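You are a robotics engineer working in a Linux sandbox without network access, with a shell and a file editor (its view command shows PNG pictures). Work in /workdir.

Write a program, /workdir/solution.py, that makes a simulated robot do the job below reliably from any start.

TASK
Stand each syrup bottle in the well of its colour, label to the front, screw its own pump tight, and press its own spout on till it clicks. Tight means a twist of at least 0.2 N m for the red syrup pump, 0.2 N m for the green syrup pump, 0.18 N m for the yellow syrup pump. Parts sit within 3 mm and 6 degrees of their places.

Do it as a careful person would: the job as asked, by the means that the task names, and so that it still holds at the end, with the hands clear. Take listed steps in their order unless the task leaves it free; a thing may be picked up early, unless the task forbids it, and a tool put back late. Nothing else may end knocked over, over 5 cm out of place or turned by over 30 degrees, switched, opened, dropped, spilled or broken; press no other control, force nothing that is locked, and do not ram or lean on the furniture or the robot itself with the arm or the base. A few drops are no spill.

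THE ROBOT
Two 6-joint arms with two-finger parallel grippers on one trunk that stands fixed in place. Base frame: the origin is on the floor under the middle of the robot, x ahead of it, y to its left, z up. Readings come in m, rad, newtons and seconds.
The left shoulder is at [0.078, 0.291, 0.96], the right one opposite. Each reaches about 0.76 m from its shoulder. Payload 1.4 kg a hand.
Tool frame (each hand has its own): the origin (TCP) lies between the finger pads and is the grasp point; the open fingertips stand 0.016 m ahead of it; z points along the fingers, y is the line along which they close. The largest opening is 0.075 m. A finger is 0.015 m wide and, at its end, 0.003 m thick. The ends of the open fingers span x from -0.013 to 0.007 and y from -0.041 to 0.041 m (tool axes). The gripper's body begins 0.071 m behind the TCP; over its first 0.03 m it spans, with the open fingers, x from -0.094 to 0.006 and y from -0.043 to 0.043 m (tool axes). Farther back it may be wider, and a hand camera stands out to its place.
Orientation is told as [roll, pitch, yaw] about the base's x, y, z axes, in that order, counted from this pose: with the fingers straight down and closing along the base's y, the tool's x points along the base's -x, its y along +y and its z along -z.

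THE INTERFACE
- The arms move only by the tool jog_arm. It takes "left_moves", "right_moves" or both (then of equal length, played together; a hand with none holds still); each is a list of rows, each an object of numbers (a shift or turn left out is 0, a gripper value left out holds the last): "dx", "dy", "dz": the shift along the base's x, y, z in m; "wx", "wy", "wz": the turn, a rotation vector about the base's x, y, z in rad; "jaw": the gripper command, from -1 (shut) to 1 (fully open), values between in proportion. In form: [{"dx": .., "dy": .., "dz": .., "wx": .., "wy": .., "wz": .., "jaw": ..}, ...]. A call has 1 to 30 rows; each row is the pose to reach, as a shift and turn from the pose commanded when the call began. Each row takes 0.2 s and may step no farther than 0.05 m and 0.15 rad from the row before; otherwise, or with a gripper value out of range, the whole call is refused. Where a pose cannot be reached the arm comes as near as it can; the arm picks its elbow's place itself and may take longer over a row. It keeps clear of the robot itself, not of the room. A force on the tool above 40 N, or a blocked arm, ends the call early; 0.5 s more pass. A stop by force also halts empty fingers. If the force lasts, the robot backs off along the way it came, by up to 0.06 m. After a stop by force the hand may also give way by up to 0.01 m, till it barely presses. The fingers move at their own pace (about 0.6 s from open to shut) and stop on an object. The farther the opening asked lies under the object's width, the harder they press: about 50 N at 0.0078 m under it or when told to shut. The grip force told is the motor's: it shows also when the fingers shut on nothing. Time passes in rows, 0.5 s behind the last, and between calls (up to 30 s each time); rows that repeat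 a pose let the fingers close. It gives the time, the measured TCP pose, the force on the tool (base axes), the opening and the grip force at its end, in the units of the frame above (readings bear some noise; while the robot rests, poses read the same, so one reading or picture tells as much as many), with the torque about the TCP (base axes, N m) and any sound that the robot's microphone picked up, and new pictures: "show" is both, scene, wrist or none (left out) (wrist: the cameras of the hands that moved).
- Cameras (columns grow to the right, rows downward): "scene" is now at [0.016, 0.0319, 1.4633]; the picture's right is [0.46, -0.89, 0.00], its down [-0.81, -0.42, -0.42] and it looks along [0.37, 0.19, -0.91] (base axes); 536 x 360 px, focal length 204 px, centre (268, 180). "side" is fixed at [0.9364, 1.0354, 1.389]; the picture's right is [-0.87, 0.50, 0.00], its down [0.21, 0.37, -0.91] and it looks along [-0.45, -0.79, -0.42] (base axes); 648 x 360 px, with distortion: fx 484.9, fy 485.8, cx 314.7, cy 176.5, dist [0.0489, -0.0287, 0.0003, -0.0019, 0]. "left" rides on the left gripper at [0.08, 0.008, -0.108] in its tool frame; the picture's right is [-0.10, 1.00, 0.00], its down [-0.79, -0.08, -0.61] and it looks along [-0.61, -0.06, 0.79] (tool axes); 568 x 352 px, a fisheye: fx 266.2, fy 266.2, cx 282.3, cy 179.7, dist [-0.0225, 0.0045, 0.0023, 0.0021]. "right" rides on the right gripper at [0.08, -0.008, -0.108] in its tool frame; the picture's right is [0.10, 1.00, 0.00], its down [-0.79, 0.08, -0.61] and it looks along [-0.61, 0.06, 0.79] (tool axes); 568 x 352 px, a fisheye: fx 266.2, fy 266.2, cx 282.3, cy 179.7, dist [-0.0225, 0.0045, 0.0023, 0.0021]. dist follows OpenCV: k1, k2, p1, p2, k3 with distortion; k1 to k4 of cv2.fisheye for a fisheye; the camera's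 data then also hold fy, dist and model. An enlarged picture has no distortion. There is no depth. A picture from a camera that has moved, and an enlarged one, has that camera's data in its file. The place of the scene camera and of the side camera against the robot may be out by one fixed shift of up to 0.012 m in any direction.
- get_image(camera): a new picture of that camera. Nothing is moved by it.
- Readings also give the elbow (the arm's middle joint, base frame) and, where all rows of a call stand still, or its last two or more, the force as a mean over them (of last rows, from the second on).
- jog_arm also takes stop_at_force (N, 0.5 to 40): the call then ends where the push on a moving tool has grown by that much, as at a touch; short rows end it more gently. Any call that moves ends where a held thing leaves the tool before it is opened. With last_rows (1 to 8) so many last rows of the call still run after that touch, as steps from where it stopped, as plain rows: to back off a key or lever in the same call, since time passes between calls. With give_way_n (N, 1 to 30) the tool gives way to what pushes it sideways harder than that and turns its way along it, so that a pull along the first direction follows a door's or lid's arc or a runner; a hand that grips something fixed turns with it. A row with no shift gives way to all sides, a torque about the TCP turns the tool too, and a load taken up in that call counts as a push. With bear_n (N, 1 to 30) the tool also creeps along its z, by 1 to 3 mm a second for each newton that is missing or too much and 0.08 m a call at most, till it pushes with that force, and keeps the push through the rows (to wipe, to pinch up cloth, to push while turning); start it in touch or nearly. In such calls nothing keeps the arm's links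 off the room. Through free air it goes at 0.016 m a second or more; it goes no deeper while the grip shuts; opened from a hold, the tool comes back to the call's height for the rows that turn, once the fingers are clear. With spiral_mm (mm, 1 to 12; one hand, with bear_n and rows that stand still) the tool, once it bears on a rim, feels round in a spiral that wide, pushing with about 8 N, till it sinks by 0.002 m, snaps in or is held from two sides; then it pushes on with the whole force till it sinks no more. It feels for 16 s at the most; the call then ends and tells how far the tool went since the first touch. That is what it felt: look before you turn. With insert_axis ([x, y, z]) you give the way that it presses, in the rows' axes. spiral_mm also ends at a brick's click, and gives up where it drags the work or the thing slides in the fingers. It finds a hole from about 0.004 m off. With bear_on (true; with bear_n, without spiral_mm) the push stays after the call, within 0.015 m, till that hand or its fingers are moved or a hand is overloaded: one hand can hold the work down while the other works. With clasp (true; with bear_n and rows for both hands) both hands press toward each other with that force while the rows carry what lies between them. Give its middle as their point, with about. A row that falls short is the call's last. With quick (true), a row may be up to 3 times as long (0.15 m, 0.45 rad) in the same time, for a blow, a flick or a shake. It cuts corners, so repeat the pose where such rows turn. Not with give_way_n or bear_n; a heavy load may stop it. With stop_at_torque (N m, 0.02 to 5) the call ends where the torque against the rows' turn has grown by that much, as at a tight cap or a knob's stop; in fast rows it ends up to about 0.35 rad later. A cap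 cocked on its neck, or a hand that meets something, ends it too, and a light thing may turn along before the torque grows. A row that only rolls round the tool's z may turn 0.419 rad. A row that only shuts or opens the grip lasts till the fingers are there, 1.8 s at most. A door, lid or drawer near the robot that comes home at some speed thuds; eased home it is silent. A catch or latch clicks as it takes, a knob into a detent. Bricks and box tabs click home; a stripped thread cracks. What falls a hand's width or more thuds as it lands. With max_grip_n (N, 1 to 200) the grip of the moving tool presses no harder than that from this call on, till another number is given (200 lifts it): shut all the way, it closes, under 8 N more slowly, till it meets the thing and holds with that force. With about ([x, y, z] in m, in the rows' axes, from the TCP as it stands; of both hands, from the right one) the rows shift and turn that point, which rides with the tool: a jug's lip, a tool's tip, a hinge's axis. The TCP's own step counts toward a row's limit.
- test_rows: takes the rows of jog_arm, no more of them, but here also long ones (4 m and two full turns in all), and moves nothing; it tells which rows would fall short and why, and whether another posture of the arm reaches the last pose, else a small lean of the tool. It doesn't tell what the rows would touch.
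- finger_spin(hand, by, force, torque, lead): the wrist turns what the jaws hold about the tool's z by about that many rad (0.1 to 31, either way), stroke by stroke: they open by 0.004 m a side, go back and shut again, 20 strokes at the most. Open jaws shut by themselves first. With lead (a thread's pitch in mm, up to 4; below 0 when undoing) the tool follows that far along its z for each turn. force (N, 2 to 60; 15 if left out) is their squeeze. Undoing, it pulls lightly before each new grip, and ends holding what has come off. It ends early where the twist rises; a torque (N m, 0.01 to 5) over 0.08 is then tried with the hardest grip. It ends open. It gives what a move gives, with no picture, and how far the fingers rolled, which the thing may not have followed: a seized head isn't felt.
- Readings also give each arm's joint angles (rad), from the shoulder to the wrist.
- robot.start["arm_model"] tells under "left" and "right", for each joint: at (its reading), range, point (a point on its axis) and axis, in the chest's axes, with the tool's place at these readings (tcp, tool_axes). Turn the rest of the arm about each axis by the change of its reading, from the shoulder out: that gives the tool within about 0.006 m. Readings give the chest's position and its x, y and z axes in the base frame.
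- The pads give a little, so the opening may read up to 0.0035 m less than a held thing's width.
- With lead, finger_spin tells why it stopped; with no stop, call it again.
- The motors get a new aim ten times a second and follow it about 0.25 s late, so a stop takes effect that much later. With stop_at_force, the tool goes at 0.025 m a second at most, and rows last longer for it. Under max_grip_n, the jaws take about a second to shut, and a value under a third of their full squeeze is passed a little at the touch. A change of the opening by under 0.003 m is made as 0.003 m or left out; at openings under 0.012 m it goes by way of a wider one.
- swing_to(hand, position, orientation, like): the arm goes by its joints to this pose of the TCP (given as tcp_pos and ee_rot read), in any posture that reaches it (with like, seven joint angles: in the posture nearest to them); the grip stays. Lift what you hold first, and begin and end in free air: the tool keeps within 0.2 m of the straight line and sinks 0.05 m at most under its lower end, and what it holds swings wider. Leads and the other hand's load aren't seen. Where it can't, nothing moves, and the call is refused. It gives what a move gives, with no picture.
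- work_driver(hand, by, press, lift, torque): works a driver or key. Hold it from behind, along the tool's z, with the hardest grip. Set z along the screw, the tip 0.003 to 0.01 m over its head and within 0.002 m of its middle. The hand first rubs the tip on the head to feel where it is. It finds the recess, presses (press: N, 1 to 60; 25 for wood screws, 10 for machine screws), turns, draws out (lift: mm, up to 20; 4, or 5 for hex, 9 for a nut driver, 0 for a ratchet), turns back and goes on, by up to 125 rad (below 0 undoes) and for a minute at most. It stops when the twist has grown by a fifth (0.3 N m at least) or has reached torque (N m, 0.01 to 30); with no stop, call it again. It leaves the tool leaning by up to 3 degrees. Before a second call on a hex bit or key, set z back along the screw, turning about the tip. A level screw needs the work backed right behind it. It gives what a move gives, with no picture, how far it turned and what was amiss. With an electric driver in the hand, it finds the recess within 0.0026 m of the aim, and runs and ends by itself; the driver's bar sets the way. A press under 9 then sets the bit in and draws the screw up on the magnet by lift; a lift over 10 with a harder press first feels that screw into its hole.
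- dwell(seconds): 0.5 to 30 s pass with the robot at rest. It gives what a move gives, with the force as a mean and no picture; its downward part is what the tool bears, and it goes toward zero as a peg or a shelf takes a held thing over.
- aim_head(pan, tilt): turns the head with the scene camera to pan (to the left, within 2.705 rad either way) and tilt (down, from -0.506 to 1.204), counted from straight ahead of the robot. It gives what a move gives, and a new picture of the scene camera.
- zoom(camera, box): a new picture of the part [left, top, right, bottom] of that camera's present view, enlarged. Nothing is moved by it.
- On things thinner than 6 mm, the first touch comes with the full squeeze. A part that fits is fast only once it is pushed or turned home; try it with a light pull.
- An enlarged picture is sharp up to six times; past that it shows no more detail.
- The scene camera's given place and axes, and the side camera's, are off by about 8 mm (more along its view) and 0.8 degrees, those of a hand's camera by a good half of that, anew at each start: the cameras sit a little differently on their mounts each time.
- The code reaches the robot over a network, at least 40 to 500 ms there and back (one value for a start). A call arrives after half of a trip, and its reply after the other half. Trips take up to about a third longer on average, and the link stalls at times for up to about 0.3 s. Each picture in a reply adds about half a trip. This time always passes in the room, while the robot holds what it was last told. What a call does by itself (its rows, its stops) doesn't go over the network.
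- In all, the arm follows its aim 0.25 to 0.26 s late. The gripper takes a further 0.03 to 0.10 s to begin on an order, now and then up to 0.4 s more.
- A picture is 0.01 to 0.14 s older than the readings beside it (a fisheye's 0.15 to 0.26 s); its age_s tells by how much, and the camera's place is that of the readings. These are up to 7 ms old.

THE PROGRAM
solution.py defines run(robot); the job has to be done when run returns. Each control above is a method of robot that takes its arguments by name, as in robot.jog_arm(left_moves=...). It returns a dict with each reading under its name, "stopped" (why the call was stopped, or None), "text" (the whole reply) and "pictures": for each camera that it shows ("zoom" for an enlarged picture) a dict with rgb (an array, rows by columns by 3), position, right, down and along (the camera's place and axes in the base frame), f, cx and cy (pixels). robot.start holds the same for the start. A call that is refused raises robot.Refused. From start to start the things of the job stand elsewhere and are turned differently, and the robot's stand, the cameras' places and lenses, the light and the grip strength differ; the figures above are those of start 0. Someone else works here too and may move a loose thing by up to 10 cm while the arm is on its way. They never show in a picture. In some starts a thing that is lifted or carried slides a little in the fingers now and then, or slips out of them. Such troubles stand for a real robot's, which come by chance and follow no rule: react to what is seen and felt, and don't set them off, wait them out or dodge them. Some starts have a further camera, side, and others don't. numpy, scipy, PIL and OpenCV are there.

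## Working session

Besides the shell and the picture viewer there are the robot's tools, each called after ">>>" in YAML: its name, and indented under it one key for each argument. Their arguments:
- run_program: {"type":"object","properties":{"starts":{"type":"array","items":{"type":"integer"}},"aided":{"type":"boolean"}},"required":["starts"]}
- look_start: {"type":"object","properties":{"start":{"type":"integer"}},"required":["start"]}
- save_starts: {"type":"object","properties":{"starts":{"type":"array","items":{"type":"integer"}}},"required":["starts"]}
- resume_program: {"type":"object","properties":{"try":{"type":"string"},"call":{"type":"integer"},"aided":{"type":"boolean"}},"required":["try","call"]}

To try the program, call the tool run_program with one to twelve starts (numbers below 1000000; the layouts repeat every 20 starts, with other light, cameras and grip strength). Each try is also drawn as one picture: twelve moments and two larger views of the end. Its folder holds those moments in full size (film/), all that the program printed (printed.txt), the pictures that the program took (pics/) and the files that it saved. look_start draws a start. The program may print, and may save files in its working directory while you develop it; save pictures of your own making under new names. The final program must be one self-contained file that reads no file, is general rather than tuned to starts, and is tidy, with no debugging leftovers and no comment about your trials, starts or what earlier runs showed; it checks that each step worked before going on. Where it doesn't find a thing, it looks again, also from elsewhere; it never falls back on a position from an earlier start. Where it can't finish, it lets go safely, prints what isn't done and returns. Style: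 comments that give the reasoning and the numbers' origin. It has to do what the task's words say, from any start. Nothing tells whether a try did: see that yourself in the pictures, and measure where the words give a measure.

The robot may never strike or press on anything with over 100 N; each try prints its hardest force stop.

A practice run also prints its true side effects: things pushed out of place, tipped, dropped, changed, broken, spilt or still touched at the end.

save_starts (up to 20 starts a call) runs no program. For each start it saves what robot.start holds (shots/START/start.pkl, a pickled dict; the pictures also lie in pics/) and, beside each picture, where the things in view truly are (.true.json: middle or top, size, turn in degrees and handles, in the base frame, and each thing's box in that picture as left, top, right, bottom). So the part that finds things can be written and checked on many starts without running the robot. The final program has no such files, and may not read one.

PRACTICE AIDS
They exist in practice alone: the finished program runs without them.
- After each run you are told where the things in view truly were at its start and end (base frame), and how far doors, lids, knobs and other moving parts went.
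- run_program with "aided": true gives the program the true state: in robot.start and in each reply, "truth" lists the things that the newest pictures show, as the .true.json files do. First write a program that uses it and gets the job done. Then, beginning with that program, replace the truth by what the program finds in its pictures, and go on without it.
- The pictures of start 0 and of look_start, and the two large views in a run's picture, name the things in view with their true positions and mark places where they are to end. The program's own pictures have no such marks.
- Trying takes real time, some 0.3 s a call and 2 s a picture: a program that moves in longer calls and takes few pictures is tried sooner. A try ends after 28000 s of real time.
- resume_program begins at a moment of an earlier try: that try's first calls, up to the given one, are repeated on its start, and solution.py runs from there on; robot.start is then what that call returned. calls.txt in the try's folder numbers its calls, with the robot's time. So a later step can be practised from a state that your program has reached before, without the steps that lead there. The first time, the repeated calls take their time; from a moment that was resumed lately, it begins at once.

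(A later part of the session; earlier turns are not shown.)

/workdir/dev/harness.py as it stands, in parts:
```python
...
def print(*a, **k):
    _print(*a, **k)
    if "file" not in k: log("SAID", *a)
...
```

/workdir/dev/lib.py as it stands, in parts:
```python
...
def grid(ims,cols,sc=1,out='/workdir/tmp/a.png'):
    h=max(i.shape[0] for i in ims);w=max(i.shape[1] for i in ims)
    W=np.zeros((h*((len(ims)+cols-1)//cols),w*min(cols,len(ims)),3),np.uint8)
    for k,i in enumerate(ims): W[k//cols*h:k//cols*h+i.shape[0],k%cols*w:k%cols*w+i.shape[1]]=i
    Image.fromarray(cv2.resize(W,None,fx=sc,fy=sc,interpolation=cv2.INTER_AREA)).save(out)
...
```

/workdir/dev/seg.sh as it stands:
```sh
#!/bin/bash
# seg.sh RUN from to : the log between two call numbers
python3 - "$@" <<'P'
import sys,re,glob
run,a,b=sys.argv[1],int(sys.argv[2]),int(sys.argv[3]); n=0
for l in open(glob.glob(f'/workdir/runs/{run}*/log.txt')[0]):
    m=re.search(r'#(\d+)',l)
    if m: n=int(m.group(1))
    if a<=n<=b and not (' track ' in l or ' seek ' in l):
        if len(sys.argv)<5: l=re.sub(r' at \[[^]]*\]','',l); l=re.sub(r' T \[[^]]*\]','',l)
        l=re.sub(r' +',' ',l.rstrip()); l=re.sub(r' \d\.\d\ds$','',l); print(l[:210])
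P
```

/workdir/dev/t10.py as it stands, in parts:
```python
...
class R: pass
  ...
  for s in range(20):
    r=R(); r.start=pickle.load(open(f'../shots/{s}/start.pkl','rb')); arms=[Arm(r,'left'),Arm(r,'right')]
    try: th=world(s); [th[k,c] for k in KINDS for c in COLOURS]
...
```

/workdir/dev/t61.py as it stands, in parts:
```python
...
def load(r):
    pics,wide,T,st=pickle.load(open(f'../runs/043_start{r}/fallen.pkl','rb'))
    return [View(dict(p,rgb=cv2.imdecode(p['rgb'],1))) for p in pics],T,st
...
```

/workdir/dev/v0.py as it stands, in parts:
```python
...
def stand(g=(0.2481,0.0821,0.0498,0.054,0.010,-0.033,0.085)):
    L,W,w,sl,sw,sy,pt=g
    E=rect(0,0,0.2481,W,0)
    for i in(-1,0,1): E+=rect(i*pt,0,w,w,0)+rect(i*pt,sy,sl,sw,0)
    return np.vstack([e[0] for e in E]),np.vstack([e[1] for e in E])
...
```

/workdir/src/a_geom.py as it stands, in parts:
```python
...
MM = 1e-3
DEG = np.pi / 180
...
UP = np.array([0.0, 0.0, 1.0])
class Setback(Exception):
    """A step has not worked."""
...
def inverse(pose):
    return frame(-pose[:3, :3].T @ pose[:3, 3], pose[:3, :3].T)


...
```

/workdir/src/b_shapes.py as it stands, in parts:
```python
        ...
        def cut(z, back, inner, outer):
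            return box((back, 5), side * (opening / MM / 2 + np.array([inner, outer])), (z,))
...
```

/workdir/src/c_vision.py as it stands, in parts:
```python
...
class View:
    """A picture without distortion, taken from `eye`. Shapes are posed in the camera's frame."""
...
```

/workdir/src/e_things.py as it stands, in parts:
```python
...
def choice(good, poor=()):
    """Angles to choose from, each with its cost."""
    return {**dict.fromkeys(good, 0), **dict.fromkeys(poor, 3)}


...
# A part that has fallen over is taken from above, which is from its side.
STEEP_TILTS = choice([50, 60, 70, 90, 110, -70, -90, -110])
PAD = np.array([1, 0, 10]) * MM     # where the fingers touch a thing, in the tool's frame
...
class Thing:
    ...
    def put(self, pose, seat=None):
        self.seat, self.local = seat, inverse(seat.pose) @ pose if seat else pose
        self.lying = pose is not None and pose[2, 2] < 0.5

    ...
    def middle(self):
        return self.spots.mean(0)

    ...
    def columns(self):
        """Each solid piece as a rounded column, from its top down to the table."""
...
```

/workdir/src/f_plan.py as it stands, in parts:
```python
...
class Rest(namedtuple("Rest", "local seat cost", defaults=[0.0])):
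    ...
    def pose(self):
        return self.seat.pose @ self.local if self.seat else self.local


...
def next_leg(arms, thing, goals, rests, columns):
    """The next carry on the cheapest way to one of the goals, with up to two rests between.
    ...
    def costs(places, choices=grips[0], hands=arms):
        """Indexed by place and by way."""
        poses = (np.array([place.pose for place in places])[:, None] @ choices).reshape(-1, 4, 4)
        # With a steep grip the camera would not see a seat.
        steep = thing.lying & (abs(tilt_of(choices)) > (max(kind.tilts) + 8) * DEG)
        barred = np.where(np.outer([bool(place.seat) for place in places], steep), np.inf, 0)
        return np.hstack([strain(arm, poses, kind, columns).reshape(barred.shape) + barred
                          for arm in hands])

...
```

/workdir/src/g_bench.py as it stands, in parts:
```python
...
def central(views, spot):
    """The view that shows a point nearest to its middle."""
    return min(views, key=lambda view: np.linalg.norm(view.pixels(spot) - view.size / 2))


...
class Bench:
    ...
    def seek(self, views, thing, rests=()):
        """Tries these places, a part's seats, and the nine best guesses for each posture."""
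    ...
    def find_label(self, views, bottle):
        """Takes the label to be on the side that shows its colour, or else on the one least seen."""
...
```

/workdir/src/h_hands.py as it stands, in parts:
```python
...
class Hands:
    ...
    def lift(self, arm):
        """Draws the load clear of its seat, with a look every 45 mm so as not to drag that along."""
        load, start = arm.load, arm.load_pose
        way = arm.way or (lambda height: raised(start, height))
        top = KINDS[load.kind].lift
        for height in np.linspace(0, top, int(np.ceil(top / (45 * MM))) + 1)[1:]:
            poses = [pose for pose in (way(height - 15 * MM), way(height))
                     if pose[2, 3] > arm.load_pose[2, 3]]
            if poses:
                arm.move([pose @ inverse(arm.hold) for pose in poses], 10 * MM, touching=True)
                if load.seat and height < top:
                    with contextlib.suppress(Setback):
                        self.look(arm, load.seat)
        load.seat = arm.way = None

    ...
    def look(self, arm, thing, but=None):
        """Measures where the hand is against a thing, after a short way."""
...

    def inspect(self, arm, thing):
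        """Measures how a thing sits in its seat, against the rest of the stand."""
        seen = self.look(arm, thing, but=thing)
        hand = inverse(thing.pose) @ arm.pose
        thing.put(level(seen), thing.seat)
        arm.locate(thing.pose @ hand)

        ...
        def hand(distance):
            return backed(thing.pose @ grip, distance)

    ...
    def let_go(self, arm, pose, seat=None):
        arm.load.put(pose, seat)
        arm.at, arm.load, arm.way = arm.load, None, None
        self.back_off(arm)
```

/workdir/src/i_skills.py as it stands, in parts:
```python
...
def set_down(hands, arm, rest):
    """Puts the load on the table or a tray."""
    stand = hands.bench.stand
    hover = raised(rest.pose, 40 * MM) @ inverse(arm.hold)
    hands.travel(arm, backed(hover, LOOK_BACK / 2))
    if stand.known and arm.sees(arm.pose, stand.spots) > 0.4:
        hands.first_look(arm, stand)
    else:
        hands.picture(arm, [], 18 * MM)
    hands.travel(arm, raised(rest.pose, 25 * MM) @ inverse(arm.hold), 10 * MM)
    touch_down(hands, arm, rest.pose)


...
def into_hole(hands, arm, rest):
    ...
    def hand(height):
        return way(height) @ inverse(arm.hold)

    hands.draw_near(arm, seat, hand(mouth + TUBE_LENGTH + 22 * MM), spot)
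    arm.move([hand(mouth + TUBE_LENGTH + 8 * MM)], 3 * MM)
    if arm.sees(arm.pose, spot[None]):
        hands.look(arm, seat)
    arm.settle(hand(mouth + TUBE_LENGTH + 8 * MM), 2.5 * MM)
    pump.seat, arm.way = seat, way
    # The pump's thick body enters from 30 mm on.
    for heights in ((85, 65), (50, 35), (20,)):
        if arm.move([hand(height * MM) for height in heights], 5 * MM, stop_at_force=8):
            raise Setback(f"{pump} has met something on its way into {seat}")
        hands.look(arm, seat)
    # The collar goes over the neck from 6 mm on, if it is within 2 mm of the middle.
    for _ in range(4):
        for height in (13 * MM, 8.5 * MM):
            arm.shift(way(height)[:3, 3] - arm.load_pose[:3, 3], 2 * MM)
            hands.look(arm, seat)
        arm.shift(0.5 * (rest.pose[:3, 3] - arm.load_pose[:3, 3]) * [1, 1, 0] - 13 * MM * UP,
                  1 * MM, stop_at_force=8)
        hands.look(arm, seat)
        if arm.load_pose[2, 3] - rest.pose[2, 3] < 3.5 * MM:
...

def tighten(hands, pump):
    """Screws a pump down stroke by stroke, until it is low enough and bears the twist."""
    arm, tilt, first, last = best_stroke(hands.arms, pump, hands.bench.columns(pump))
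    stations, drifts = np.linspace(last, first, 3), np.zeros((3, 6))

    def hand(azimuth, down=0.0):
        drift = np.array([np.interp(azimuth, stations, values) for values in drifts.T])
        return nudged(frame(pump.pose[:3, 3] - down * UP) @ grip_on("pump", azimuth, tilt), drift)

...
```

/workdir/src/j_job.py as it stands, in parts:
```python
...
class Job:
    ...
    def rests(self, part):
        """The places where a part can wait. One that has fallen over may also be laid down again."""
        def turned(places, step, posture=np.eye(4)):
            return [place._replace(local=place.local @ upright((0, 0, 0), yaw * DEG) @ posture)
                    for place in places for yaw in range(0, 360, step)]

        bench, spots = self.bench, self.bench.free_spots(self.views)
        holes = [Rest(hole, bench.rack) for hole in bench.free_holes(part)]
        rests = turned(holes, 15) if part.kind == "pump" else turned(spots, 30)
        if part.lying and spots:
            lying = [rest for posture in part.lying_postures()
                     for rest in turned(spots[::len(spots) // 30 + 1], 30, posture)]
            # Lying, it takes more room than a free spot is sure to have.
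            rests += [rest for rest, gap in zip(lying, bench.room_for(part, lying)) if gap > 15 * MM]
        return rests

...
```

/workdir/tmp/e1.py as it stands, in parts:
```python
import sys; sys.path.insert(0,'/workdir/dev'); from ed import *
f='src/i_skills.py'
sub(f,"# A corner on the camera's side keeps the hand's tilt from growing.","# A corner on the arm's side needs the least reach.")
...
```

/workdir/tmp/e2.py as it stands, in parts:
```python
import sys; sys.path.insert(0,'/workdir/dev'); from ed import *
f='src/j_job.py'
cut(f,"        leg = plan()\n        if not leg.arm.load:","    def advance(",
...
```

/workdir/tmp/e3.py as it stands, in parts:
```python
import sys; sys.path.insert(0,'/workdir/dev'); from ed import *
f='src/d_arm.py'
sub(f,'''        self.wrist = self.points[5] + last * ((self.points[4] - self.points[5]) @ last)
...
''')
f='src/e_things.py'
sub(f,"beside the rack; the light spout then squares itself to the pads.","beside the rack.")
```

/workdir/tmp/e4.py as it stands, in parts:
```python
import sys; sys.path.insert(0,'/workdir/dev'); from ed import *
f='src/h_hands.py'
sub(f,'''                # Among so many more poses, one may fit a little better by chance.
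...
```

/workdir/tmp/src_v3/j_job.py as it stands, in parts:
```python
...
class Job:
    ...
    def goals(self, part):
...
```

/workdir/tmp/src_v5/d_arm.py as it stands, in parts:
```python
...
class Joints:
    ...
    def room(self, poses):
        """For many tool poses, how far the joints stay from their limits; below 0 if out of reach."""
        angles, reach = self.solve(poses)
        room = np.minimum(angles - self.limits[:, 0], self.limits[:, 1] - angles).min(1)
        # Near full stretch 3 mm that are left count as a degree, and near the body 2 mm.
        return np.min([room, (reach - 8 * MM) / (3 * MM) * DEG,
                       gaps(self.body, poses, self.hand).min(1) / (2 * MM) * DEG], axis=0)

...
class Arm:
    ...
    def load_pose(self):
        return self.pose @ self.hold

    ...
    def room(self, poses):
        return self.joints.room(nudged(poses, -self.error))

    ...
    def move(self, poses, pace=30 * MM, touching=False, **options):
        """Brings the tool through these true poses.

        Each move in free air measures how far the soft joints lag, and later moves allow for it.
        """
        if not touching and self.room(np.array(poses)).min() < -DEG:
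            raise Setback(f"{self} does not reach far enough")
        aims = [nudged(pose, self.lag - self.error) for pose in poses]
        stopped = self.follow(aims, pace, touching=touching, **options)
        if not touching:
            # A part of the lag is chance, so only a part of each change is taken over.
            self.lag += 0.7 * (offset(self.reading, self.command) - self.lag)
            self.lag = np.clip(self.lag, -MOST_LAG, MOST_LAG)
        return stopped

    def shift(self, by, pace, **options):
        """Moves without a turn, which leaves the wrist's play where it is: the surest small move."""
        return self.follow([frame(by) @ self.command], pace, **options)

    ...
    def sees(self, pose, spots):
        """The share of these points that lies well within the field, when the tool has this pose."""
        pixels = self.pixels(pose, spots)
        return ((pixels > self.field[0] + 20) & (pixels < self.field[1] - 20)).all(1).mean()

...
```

View /workdir/tmp/a.png

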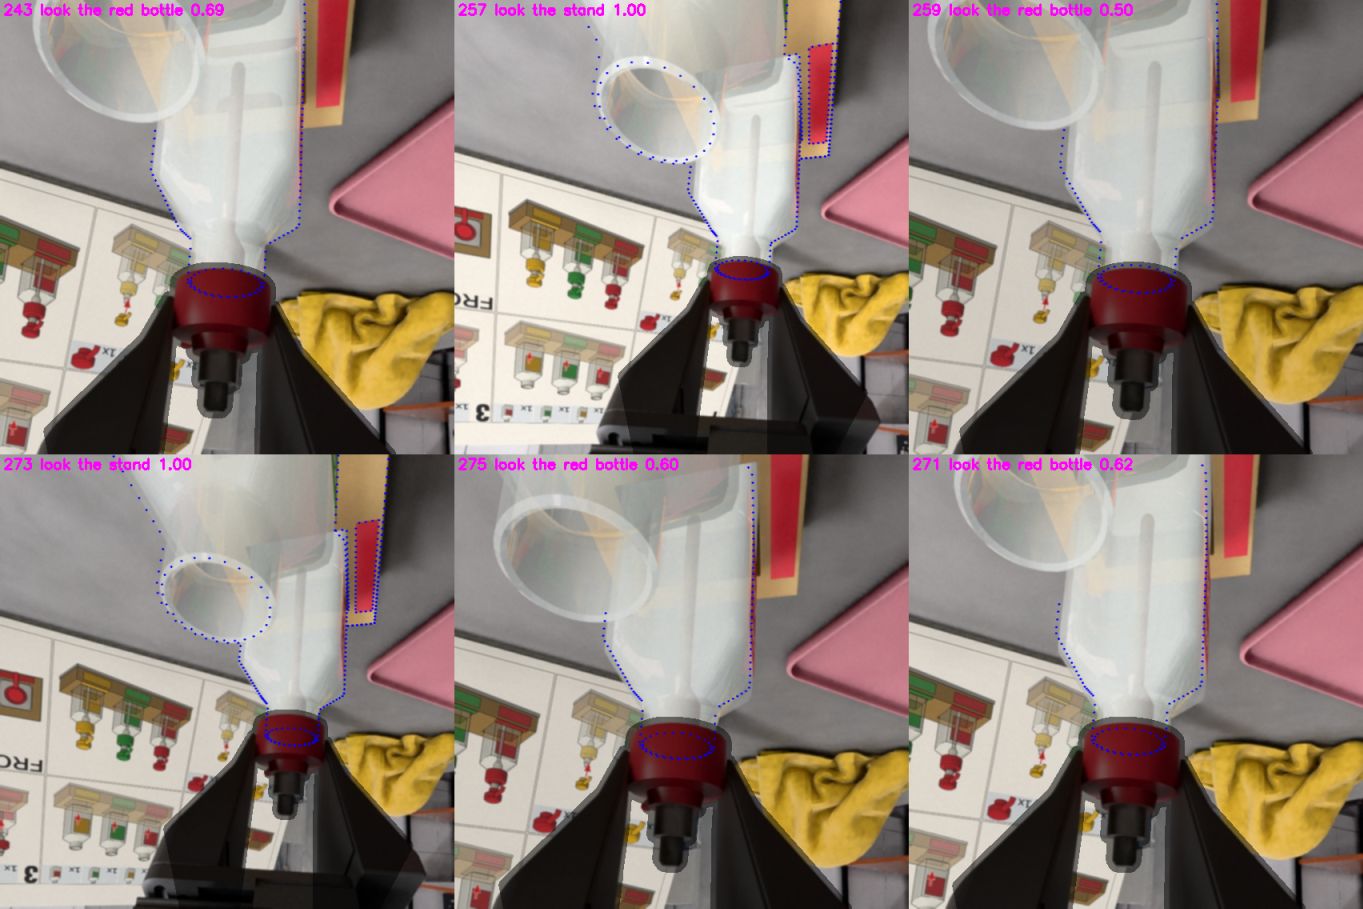

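```bash
cd /workdir; python3 - <<'E'
import sys; sys.path.insert(0,'/workdir/dev'); from ed import *
cut('src/i_skills.py','''    # The collar goes over the neck from 6 mm on''','''def tighten''','''    # The collar goes over the neck from 6 mm on, if it is within 2 mm of the middle. Hardly lower,
    # it may catch the thread and would lift the bottle, so in doubt it is left where it is.
    for attempt in range(3):
        if attempt:
            arm.move([hand(18 * MM)], 3 * MM)
            hands.glance(arm, seat)
        for height in (13 * MM, 8.5 * MM):
            arm.shift(way(height)[:3, 3] - arm.load_pose[:3, 3], 2 * MM)
            hands.glance(arm, seat)
        arm.shift(0.5 * miss() * [1, 1, 0] - 13 * MM * UP, 1 * MM, stop_at_force=8)
        hands.glance(arm, seat)
        if -miss()[2] < 3.5 * MM:
            break
    if -miss()[2] > 10 * MM:
        raise Setback(f"{pump} has caught on {seat}")
    hands.let_go(arm, rest.pose, seat)


''')
sub('src/i_skills.py','''        return way(height) @ inverse(arm.hold)
''','''        return way(height) @ inverse(arm.hold)

    def miss():
        return rest.pose[:3, 3] - arm.load_pose[:3, 3]
''')
sub('src/h_hands.py','''                    with contextlib.suppress(Setback):
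                        self.look(arm, load.seat)
''','''                    self.glance(arm, load.seat)
''')
sub('src/h_hands.py','''    def inspect(self''','''    def glance(self, arm, thing):
        """A look that can be done without, where the load is in the thing and guided by it."""
        with contextlib.suppress(Setback):
            self.look(arm, thing)

    def inspect(self''')
E
for s in 20 21 22 24; do echo == $s; grep -E "^(STEP|SAID|DROP|SLID)" runs/044_start$s/log.txt | awk '/DROP/{f=1} f' | uniq | head -34 | cut -c1-130; done
```

```text
== 20
DROP the green bottle #74
SAID the green bottle dropped on purpose
STEP take #102 the green bottle [ 453.15 -457.06  758.  ] right az 89 tilt -20
SAID the green bottle is not where it was
STEP take #132 the yellow bottle [363.43 355.81 734.  ] left az 7 tilt 20
STEP into_well #143 the yellow bottle to the stand [370.72  91.08 739.  ] left az -50 tilt 21
STEP take #181 the green bottle [ 382.25 -348.33  758.  ] right az -10 tilt -0
SAID the green bottle is not where it was
STEP take #201 the green bottle [ 392.95 -319.15  758.  ] right az 8 tilt 20
SAID the green bottle is not where it was
STEP take #221 the green bottle [ 382.54 -341.82  758.  ] right az -11 tilt -0
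SAID the green bottle is not where it was
STEP take #241 the green bottle [ 382.81 -342.63  758.  ] right az -10 tilt -0
SAID the green bottle is not where it was
STEP take #261 the green bottle [ 393.04 -320.83  758.  ] right az 7 tilt 20
SAID the green bottle is not where it was
STEP take #281 the green bottle [ 380.76 -347.95  758.  ] right az -13 tilt -20
SAID the green bottle is not where it was
STEP take #301 the red pump [ 526.68 -187.22  833.  ] right az 14 tilt 35
DROP the red pump #324
SAID the red pump dropped on purpose
SAID the right arm does not reach far enough
SAID Not in place: the red pump, the green pump, the yellow pump, the green bottle, the red spout, the green spout, the yellow spo
== 21
DROP the green bottle #95
SAID the green bottle dropped on purpose
SAID no arm can take the green bottle to its place
STEP take #102 the yellow bottle [356.5  340.29 734.  ] left az 13 tilt 20
SAID the yellow bottle has slipped out of the fingers
STEP take #118 the yellow bottle [361.57 347.48 734.  ] left az 15 tilt 30
STEP into_well #129 the yellow bottle to the stand [328.64 133.86 739.  ] left az -107 tilt 31
SAID no arm can take the green bottle to its place
STEP take #172 the red pump [ 510.35 -147.6   833.  ] left az -27 tilt 45
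SLID #190 the red pump [ 1.99 -1.13  4.22] [-0.15 -0.16  0.  ]
DROP the red pump #198
SAID the red pump dropped on purpose
STEP take #202 the red pump [458.43 541.4  750.5 ] left az 90 tilt 20
STEP set_down #217 the red pump to None [395.  338.  750.5] left az 89 tilt 18
STEP take #228 the red pump [400.47 345.87 750.5 ] left az 96 tilt -40
SAID the red pump is not where it was
STEP take #241 the yellow pump [ 425.66 -151.05  833.  ] right az 3 tilt 35
STEP into_hole #259 the yellow pump to the yellow bottle [328.57 133.85 853.  ] right az 57 tilt 34
STEP take #294 the red pump [401.62 342.07 750.5 ] left az 99 tilt -40
SAID the red pump is not where it was
STEP take #307 the red pump [401.64 341.87 750.5 ] left az 99 tilt -40
SAID the red pump is not where it was
STEP take #320 the red pump [401.69 342.09 750.5 ] left az 99 tilt -40
SAID the red pump is not where it was
STEP take #333 the red pump [401.67 342.09 750.5 ] left az 99 tilt -40
SAID the red pump is not where it was
STEP take #346 the red pump [401.64 341.99 750.5 ] left az 99 tilt -40
SAID the red pump is not where it was
STEP take #359 the red pump [401.61 342.17 750.5 ] left az 99 tilt -45
SAID the red pump is not where it was
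SAID Not in place: the red pump, the green pump, the green bottle, the red spout, the green spout, the yellow spout
== 22
DROP the green bottle #72
SAID the green bottle dropped on purpose
SAID no arm can take the green bottle to its place
STEP take #79 the yellow bottle [374.08 313.11 734.  ] left az -12 tilt 30
STEP into_well #94 the yellow bottle to the stand [443.01  -2.53 739.  ] left az -29 tilt 31
SAID no arm can take the green bottle to its place
SAID no arm can take the red pump to its place
STEP take #140 the red pump [ 559.24 -217.17  833.  ] right az -25 tilt 50
STEP into_hole #158 the red pump to the red bottle [526.01 145.85 853.  ] right az 31 tilt 50
STEP take #192 the yellow pump [ 474.75 -223.94  833.  ] right az 5 tilt 30
STEP into_hole #212 the yellow pump to the yellow bottle [443.08  -2.57 853.  ] right az 31 tilt 29
SAID Not in place: the green pump, the green bottle, the red spout, the green spout, the yellow spout
== 24
DROP the green bottle #71
SAID the green bottle dropped on purpose
STEP take #75 the green bottle [385.35  40.15 734.  ] left az -6 tilt 30
STEP into_well #87 the green bottle to the stand [544.25 117.45 739.  ] left az -2 tilt 30
STEP take #111 the yellow bottle [408.73 324.57 734.  ] left az 4 tilt 30
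STEP into_well #125 the yellow bottle to the stand [540.34  32.49 739.  ] left az -2 tilt 31
STEP take #149 the red pump [ 597.34 -169.82  833.  ] right az 31 tilt 40
DROP the red pump #172
SAID the red pump dropped on purpose
STEP take #176 the red pump [345.56  65.35 750.5 ] left az 9 tilt -0
STEP set_down #192 the red pump to None [476.   364.61 750.5 ] left az -60 tilt -1
SAID the stand is not where it was
STEP set_down #198 the red pump to None [451.   364.61 750.5 ] left az -60 tilt 0
SAID the stand is not where it was
STEP set_down #204 the red pump to None [451.   364.61 750.5 ] left az -60 tilt 0
SAID the stand is not where it was
STEP set_down #210 the red pump to None [451.   364.61 750.5 ] left az -60 tilt 0
SAID the stand is not where it was
STEP set_down #216 the red pump to None [451.   364.61 750.5 ] left az -60 tilt 0
SAID the stand is not where it was
STEP set_down #222 the red pump to None [451.   364.61 750.5 ] left az -60 tilt 0
SAID the stand is not where it was
STEP set_down #228 the red pump to None [451.   364.61 750.5 ] left az -60 tilt 0
STEP take #239 the green pump [ 427.57 -171.79  833.  ] right az 1 tilt 45
STEP into_hole #258 the green pump to the green bottle [544.18 117.35 853.  ] right az 42 tilt 45
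STEP take #316 the yellow pump [ 513.41 -170.77  833.  ] right az 1 tilt 45
STEP into_hole #335 the yellow pump to the yellow bottle [540.42  32.46 853.  ] right az 27 tilt 45
STEP take #370 the red pump [452.47 361.85 750.5 ] left az 123 tilt -40
STEP into_hole #385 the red pump to the red bottle [547.81 202.3  853.  ] left az -47 tilt 50
SAID Not in place: the red spout, the green spout, the yellow spout
```

```bash
cd /workdir; dev/seg.sh 044_start21 228 238 | cut -c1-220;  dev/seg.sh 044_start24 192 197 | cut -c1-200; grep -n "MOVED.*green" runs/044_start20/log.txt | head -3; dev/seg.sh 044_start20 322 330 | cut -c1-250 | head; cd dev; python3 - <<'E'
from lib import *
ims=[]
for s,n in ((20,80),(21,100),(22,77)):
    fs=sorted(glob.glob(f'../runs/044_start{s}/pics/*zoom*.png')); import re
    f=open(f'../runs/044_start{s}/fits.pkl','rb'); P={}
    while True:
        try: x=pickle.load(f)
        except Exception: break
        if x[0]=='pic' and n-5<=x[1]<=n+1 and x[2]['position'][2]>1.3: P[x[1]]=x[2]
    k=sorted(P); print(k); ims.append(cv2.imdecode(P[k[1]]['rgb'],1))
grid(ims,3,0.9)
E
```

```text
STEP take #228 the red pump [400.47 345.87 750.5 ] left az 96 tilt -40
 #229 t525 l n16 to [ 174.59 -98.6 -152.85] [-55.04 13.69 51.2 ] w49.2 F [-0.7, -0.1, 1.9]
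 fit507 #230 first_look the red pump f579 score 0.84 shown 1.00 m 0.77 d [ -2.64 11.88 -16.06] [ 2.25 13.61 -0.45]
 #231 t528 l n9 to [-12.2 26.75 -29.57] [-13.39 -0.79 -2.55] w49.2 F [-1.5, -0.9, 0.8]
 fit508 #232 look the red pump f749 score 0.89 shown 0.96 m 0.88 d [ 2.47 -0.37 -4.55] [ 0.04 1.63 -0.11]
 #233 t530 l n7 to [ 2.24 -31.23 -37.17] [-1.88 -0.09 -0.37] w49.2 F [-0.2, -0.4, 0.1]
 fit509 #234 look the red pump f616 score 0.86 shown 0.95 m 0.87 d [-4.03 -1.86 -8.36] [ 0.16 0.16 -0.1 ]
MOVED #235 syrup bottle tray [ 1. -4. 0.] [0.441, 0.403, 0.736] 0
 #235 t532 l n8 to [ 7.02 -36.9 -31.65] [ 0.13 -0.22 0.21] {'stop_at_force': 12} w49.2 F [-0.5, 0.1, 0.6] stopped in row 3 (left hand): the force on the tool changed by as much as was asked; the commanded pose 
SAID the red pump is not where it was
 #236 t534 l n3 to [0. 0. 0.] [0. 0. 0.] w49.2 F [-0.7, 1.9, 1.8]
 #237 t536 l n9 to [-6.2 58.19 68. ] [-0.05 -0. 0. ] w49.2 F [1.0, 1.1, -1.1]
 #238 t539 l n16 to [-168.72 51.98 156.07] [ 56.07 -29.82 -45.05] w49.2 F [-0.3, -0.5, -0.9]
 fit236 #192 check_ f596 score 1.00 shown 0.75 m 0.81 d [-1.09 -0.05 -0.34] [0.4 0.16 0. ]
STEP set_down #192 the red pump to None [476. 364.61 750.5 ] left az -60 tilt -1
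 #193 t461 l n19 to [136.61 309.84 -34.49] [ -2.1 1.98 -68.04] w32.4 F [-2.2, -0.1, -0.2]
 fit237 #194 check_ f428 score 1.00 shown 0.75 m 0.91 d [ 0.51 0.04 -0.29] [-0.04 -0.66 0. ]
 fit238 #194 first_look the stand f428 score 0.27 shown 0.42 m 0.35 d [ 3.05 -0.1 11.33] [-2.63 -2.3 0.54]
SAID the stand is not where it was
 #195 t466 l n13 to [-89.81 -43.11 37.73] [14.62 14.49 59.02] w32.4 F [-1.6, -0.2, 0.8]
157:MOVED #72 green syrup bottle [-20.  15. -47.] [0.428, -0.001, 0.767] 76
MOVED #322 red syrup pump [117. 223. -80.] [0.611, 0.241, 0.747] 90
 #322 t1256 r n3 to [0. 0. 0.] [0. 0. 0.] w75.0 F [0.0, 0.0, 0.1]
 #324 t1261 r n6 to [-8.31 -6.89 77.4 ] [ 0.21 -0.37 -0.1 ] w75.0 F [0.7, -0.8, 0.8]
DROP the red pump #324
SAID the red pump dropped on purpose
SAID the right arm does not reach far enough
SAID the right arm does not reach far enough
SAID the right arm does not reach far enough
SAID the right arm does not reach far enough
SAID the right arm does not reach far enough
[76, 77, 78]
[97, 98, 99, 100, 101]
[74, 75, 76, 77, 78]
```

View /workdir/tmp/a.png

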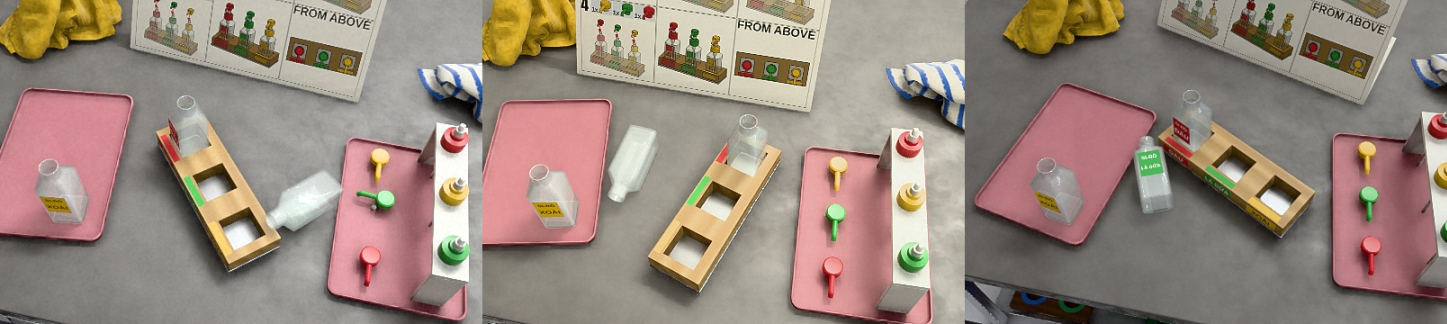

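```bash
cd /workdir; python3 - <<'E'
import sys; sys.path.insert(0,'/workdir/dev'); from ed import *
sub('src/e_things.py','choice([50, 60, 70, 90, 110, -70, -90, -110])','choice([60, 70, 90, 110, -70, -90, -110])')
sub('src/f_plan.py','(max(kind.tilts) + 8) * DEG','(max(kind.tilts) + 15) * DEG')
sub('src/j_job.py','if gap > 15 * MM]','if gap > 30 * MM]')
sub('src/i_skills.py','''    if stand.known and arm.sees(arm.pose, stand.spots) > 0.4:''','''    if stand.known and hands.doubted is not stand and arm.sees(arm.pose, stand.spots) > 0.4:''')
sub('src/d_arm.py','''        if not touching and self.room(np.array(poses)).min() < -DEG:''','''        room = self.room(np.array([self.pose, *poses]))
        if not touching and room.min() < min(room[0] - 2 * DEG, -DEG):''')
E
cd dev; cat > t64.py <<'E'
from t10 import *
from fv import load
run,n=sys.argv[1],int(sys.argv[2]); s=int(run.split('start')[1])%20
F,P=load(run); V=[View(dict(P[k],rgb=cv2.imdecode(P[k]['rgb'],1))) for k in range(n,n+3)]
r=R(); r.start=pickle.load(open(f'../shots/{s}/start.pkl','rb')); r.Refused=Exception
job=Job(r); B=job.bench; job.views=V
for t in B.things:
    t.handled=t.kind=='bottle'
    if not B.seek(V,t) and t.kind=='bottle':
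        t.plain=True; B.seek(V,t) and B.find_label([central(V,t.middle)],t); t.plain=False
    print(t,t.known and (t.pose[:3,3],t.seat and str(t.seat),t.lying,t.pose[:3,0]))
B.extent=cv2.convexHull(np.float32([s[:2] for t in B.standing for s in t.spots]+[[0.55,0.45],[0.42,0.48]]))
t=B.parts['bottle','green']; rests=job.rests(t); print(len(rests),sum(x.pose[2,2]<.5 for x in rests))
import pickle; 
for k in range(4):
    rests=job.rests(t)
    for g,rs in ((B.goals(t),rests),(rests,[])):
        try: leg=next_leg(job.hands.arms,t,g,rs,B.columns(t)); print(leg.arm,leg.way[1],leg.rest.pose[:3,3],leg.rest.pose[:3,2],leg.rest.pose[:3,0],leg.rest.seat); break
        except Setback as e: print(e)
    else: break
    t.put(leg.rest.pose,leg.rest.seat)
    if t.seat: break
E
python3 t64.py 044_start21 97 | tail -9 & python3 t64.py 044_start22 74 > /tmp/o2; wait; tail -9 /tmp/o2
```

```text
the red bottle (array([0.4902, 0.081 , 0.739 ]), 'the stand', np.False_, array([-0.3124, -0.9499,  0.    ]))
the green bottle (array([0.652 , 0.0163, 0.758 ]), None, np.True_, array([-0.9971, -0.0763, -0.    ]))
the yellow bottle (array([0.3564, 0.3404, 0.734 ]), None, np.False_, array([0.974 , 0.2266, 0.    ]))
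the red spout (array([ 0.3463, -0.0702,  0.734 ]), None, np.False_, array([0.9984, 0.0572, 0.    ]))
the green spout (array([ 0.432 , -0.0663,  0.734 ]), None, np.False_, array([0.9988, 0.0498, 0.    ]))
the yellow spout (array([ 0.5177, -0.0623,  0.734 ]), None, np.False_, array([0.9989, 0.0473, 0.    ]))
1575 927
no arm can take the green bottle to its place
no arm can take the green bottle to its place
the red bottle (array([0.5259, 0.1458, 0.739 ]), 'the stand', np.False_, array([ 0.8737, -0.4864,  0.    ]))
the green bottle (array([0.3949, 0.1711, 0.758 ]), None, np.True_, array([ 0.,  0., -1.]))
the yellow bottle (array([0.3741, 0.3131, 0.734 ]), None, np.False_, array([ 0.9792, -0.2029,  0.    ]))
the red spout (array([ 0.3947, -0.1456,  0.734 ]), None, np.False_, array([0.9967, 0.0807, 0.    ]))
the green spout (array([ 0.4789, -0.1388,  0.734 ]), None, np.False_, array([0.9973, 0.073 , 0.    ]))
the yellow spout (array([ 0.5627, -0.1321,  0.734 ]), None, np.False_, array([0.9976, 0.0686, 0.    ]))
740 524
no arm can take the green bottle to its place
no arm can take the green bottle to its place
```

```bash
cd /workdir; ls; ls src dev | head -150; wc -l src/*
```

```text
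dev
pics
runs
shots
solution.py
src
start0
tmp
dev:
ba.py
base.py
build.sh
d1.py
d2.py
d3.py
d4.py
d5.py
d6.py
dims.py
e1.py
e2.py
e3.py
e4.py
e5.py
ed.py
fd.py
fv.py
fv2.py
gb1.py
gb2.py
gb3.py
gba.py
harness.py
kin.py
lib.py
look.py
mont.py
rb.py
reach.py
rect.py
seg.sh
slides.py
summ.py
summ2.py
t1.py
t10.py
t11.py
t12.py
t13.py
t14.py
t15.py
t16.py
t2.py
t20.py
t21.py
t22.py
t23.py
t24.py
t3.py
t30.py
t31.py
t32.py
t33.py
t34.py
t35.py
t36.py
t37.py
t38.py
t4.py
t40.py
t41.py
t42.py
t5.py
t50.py
t51.py
t52.py
t53.py
t6.py
t60.py
t61.py
t62.py
t63.py
t64.py
t7.py
t8.py
t9.py
v0.py
wells.py
wl.py
x1.py
x10.py
x11.py
x12.py
x13.py
x2.py
x20.py
x21.py
x22.py
x23.py
x24.py
x3.py
x4.py
x5.py
x6.py
x7.py
x8.py
x9.py

src:
a_geom.py
b_shapes.py
c_vision.py
d_arm.py
e_things.py
f_plan.py
g_bench.py
h_hands.py
i_skills.py
j_job.py
  116 src/a_geom.py
  174 src/b_shapes.py
  263 src/c_vision.py
  236 src/d_arm.py
  149 src/e_things.py
  209 src/f_plan.py
  207 src/g_bench.py
  259 src/h_hands.py
  240 src/i_skills.py
  224 src/j_job.py
 2077 total
```

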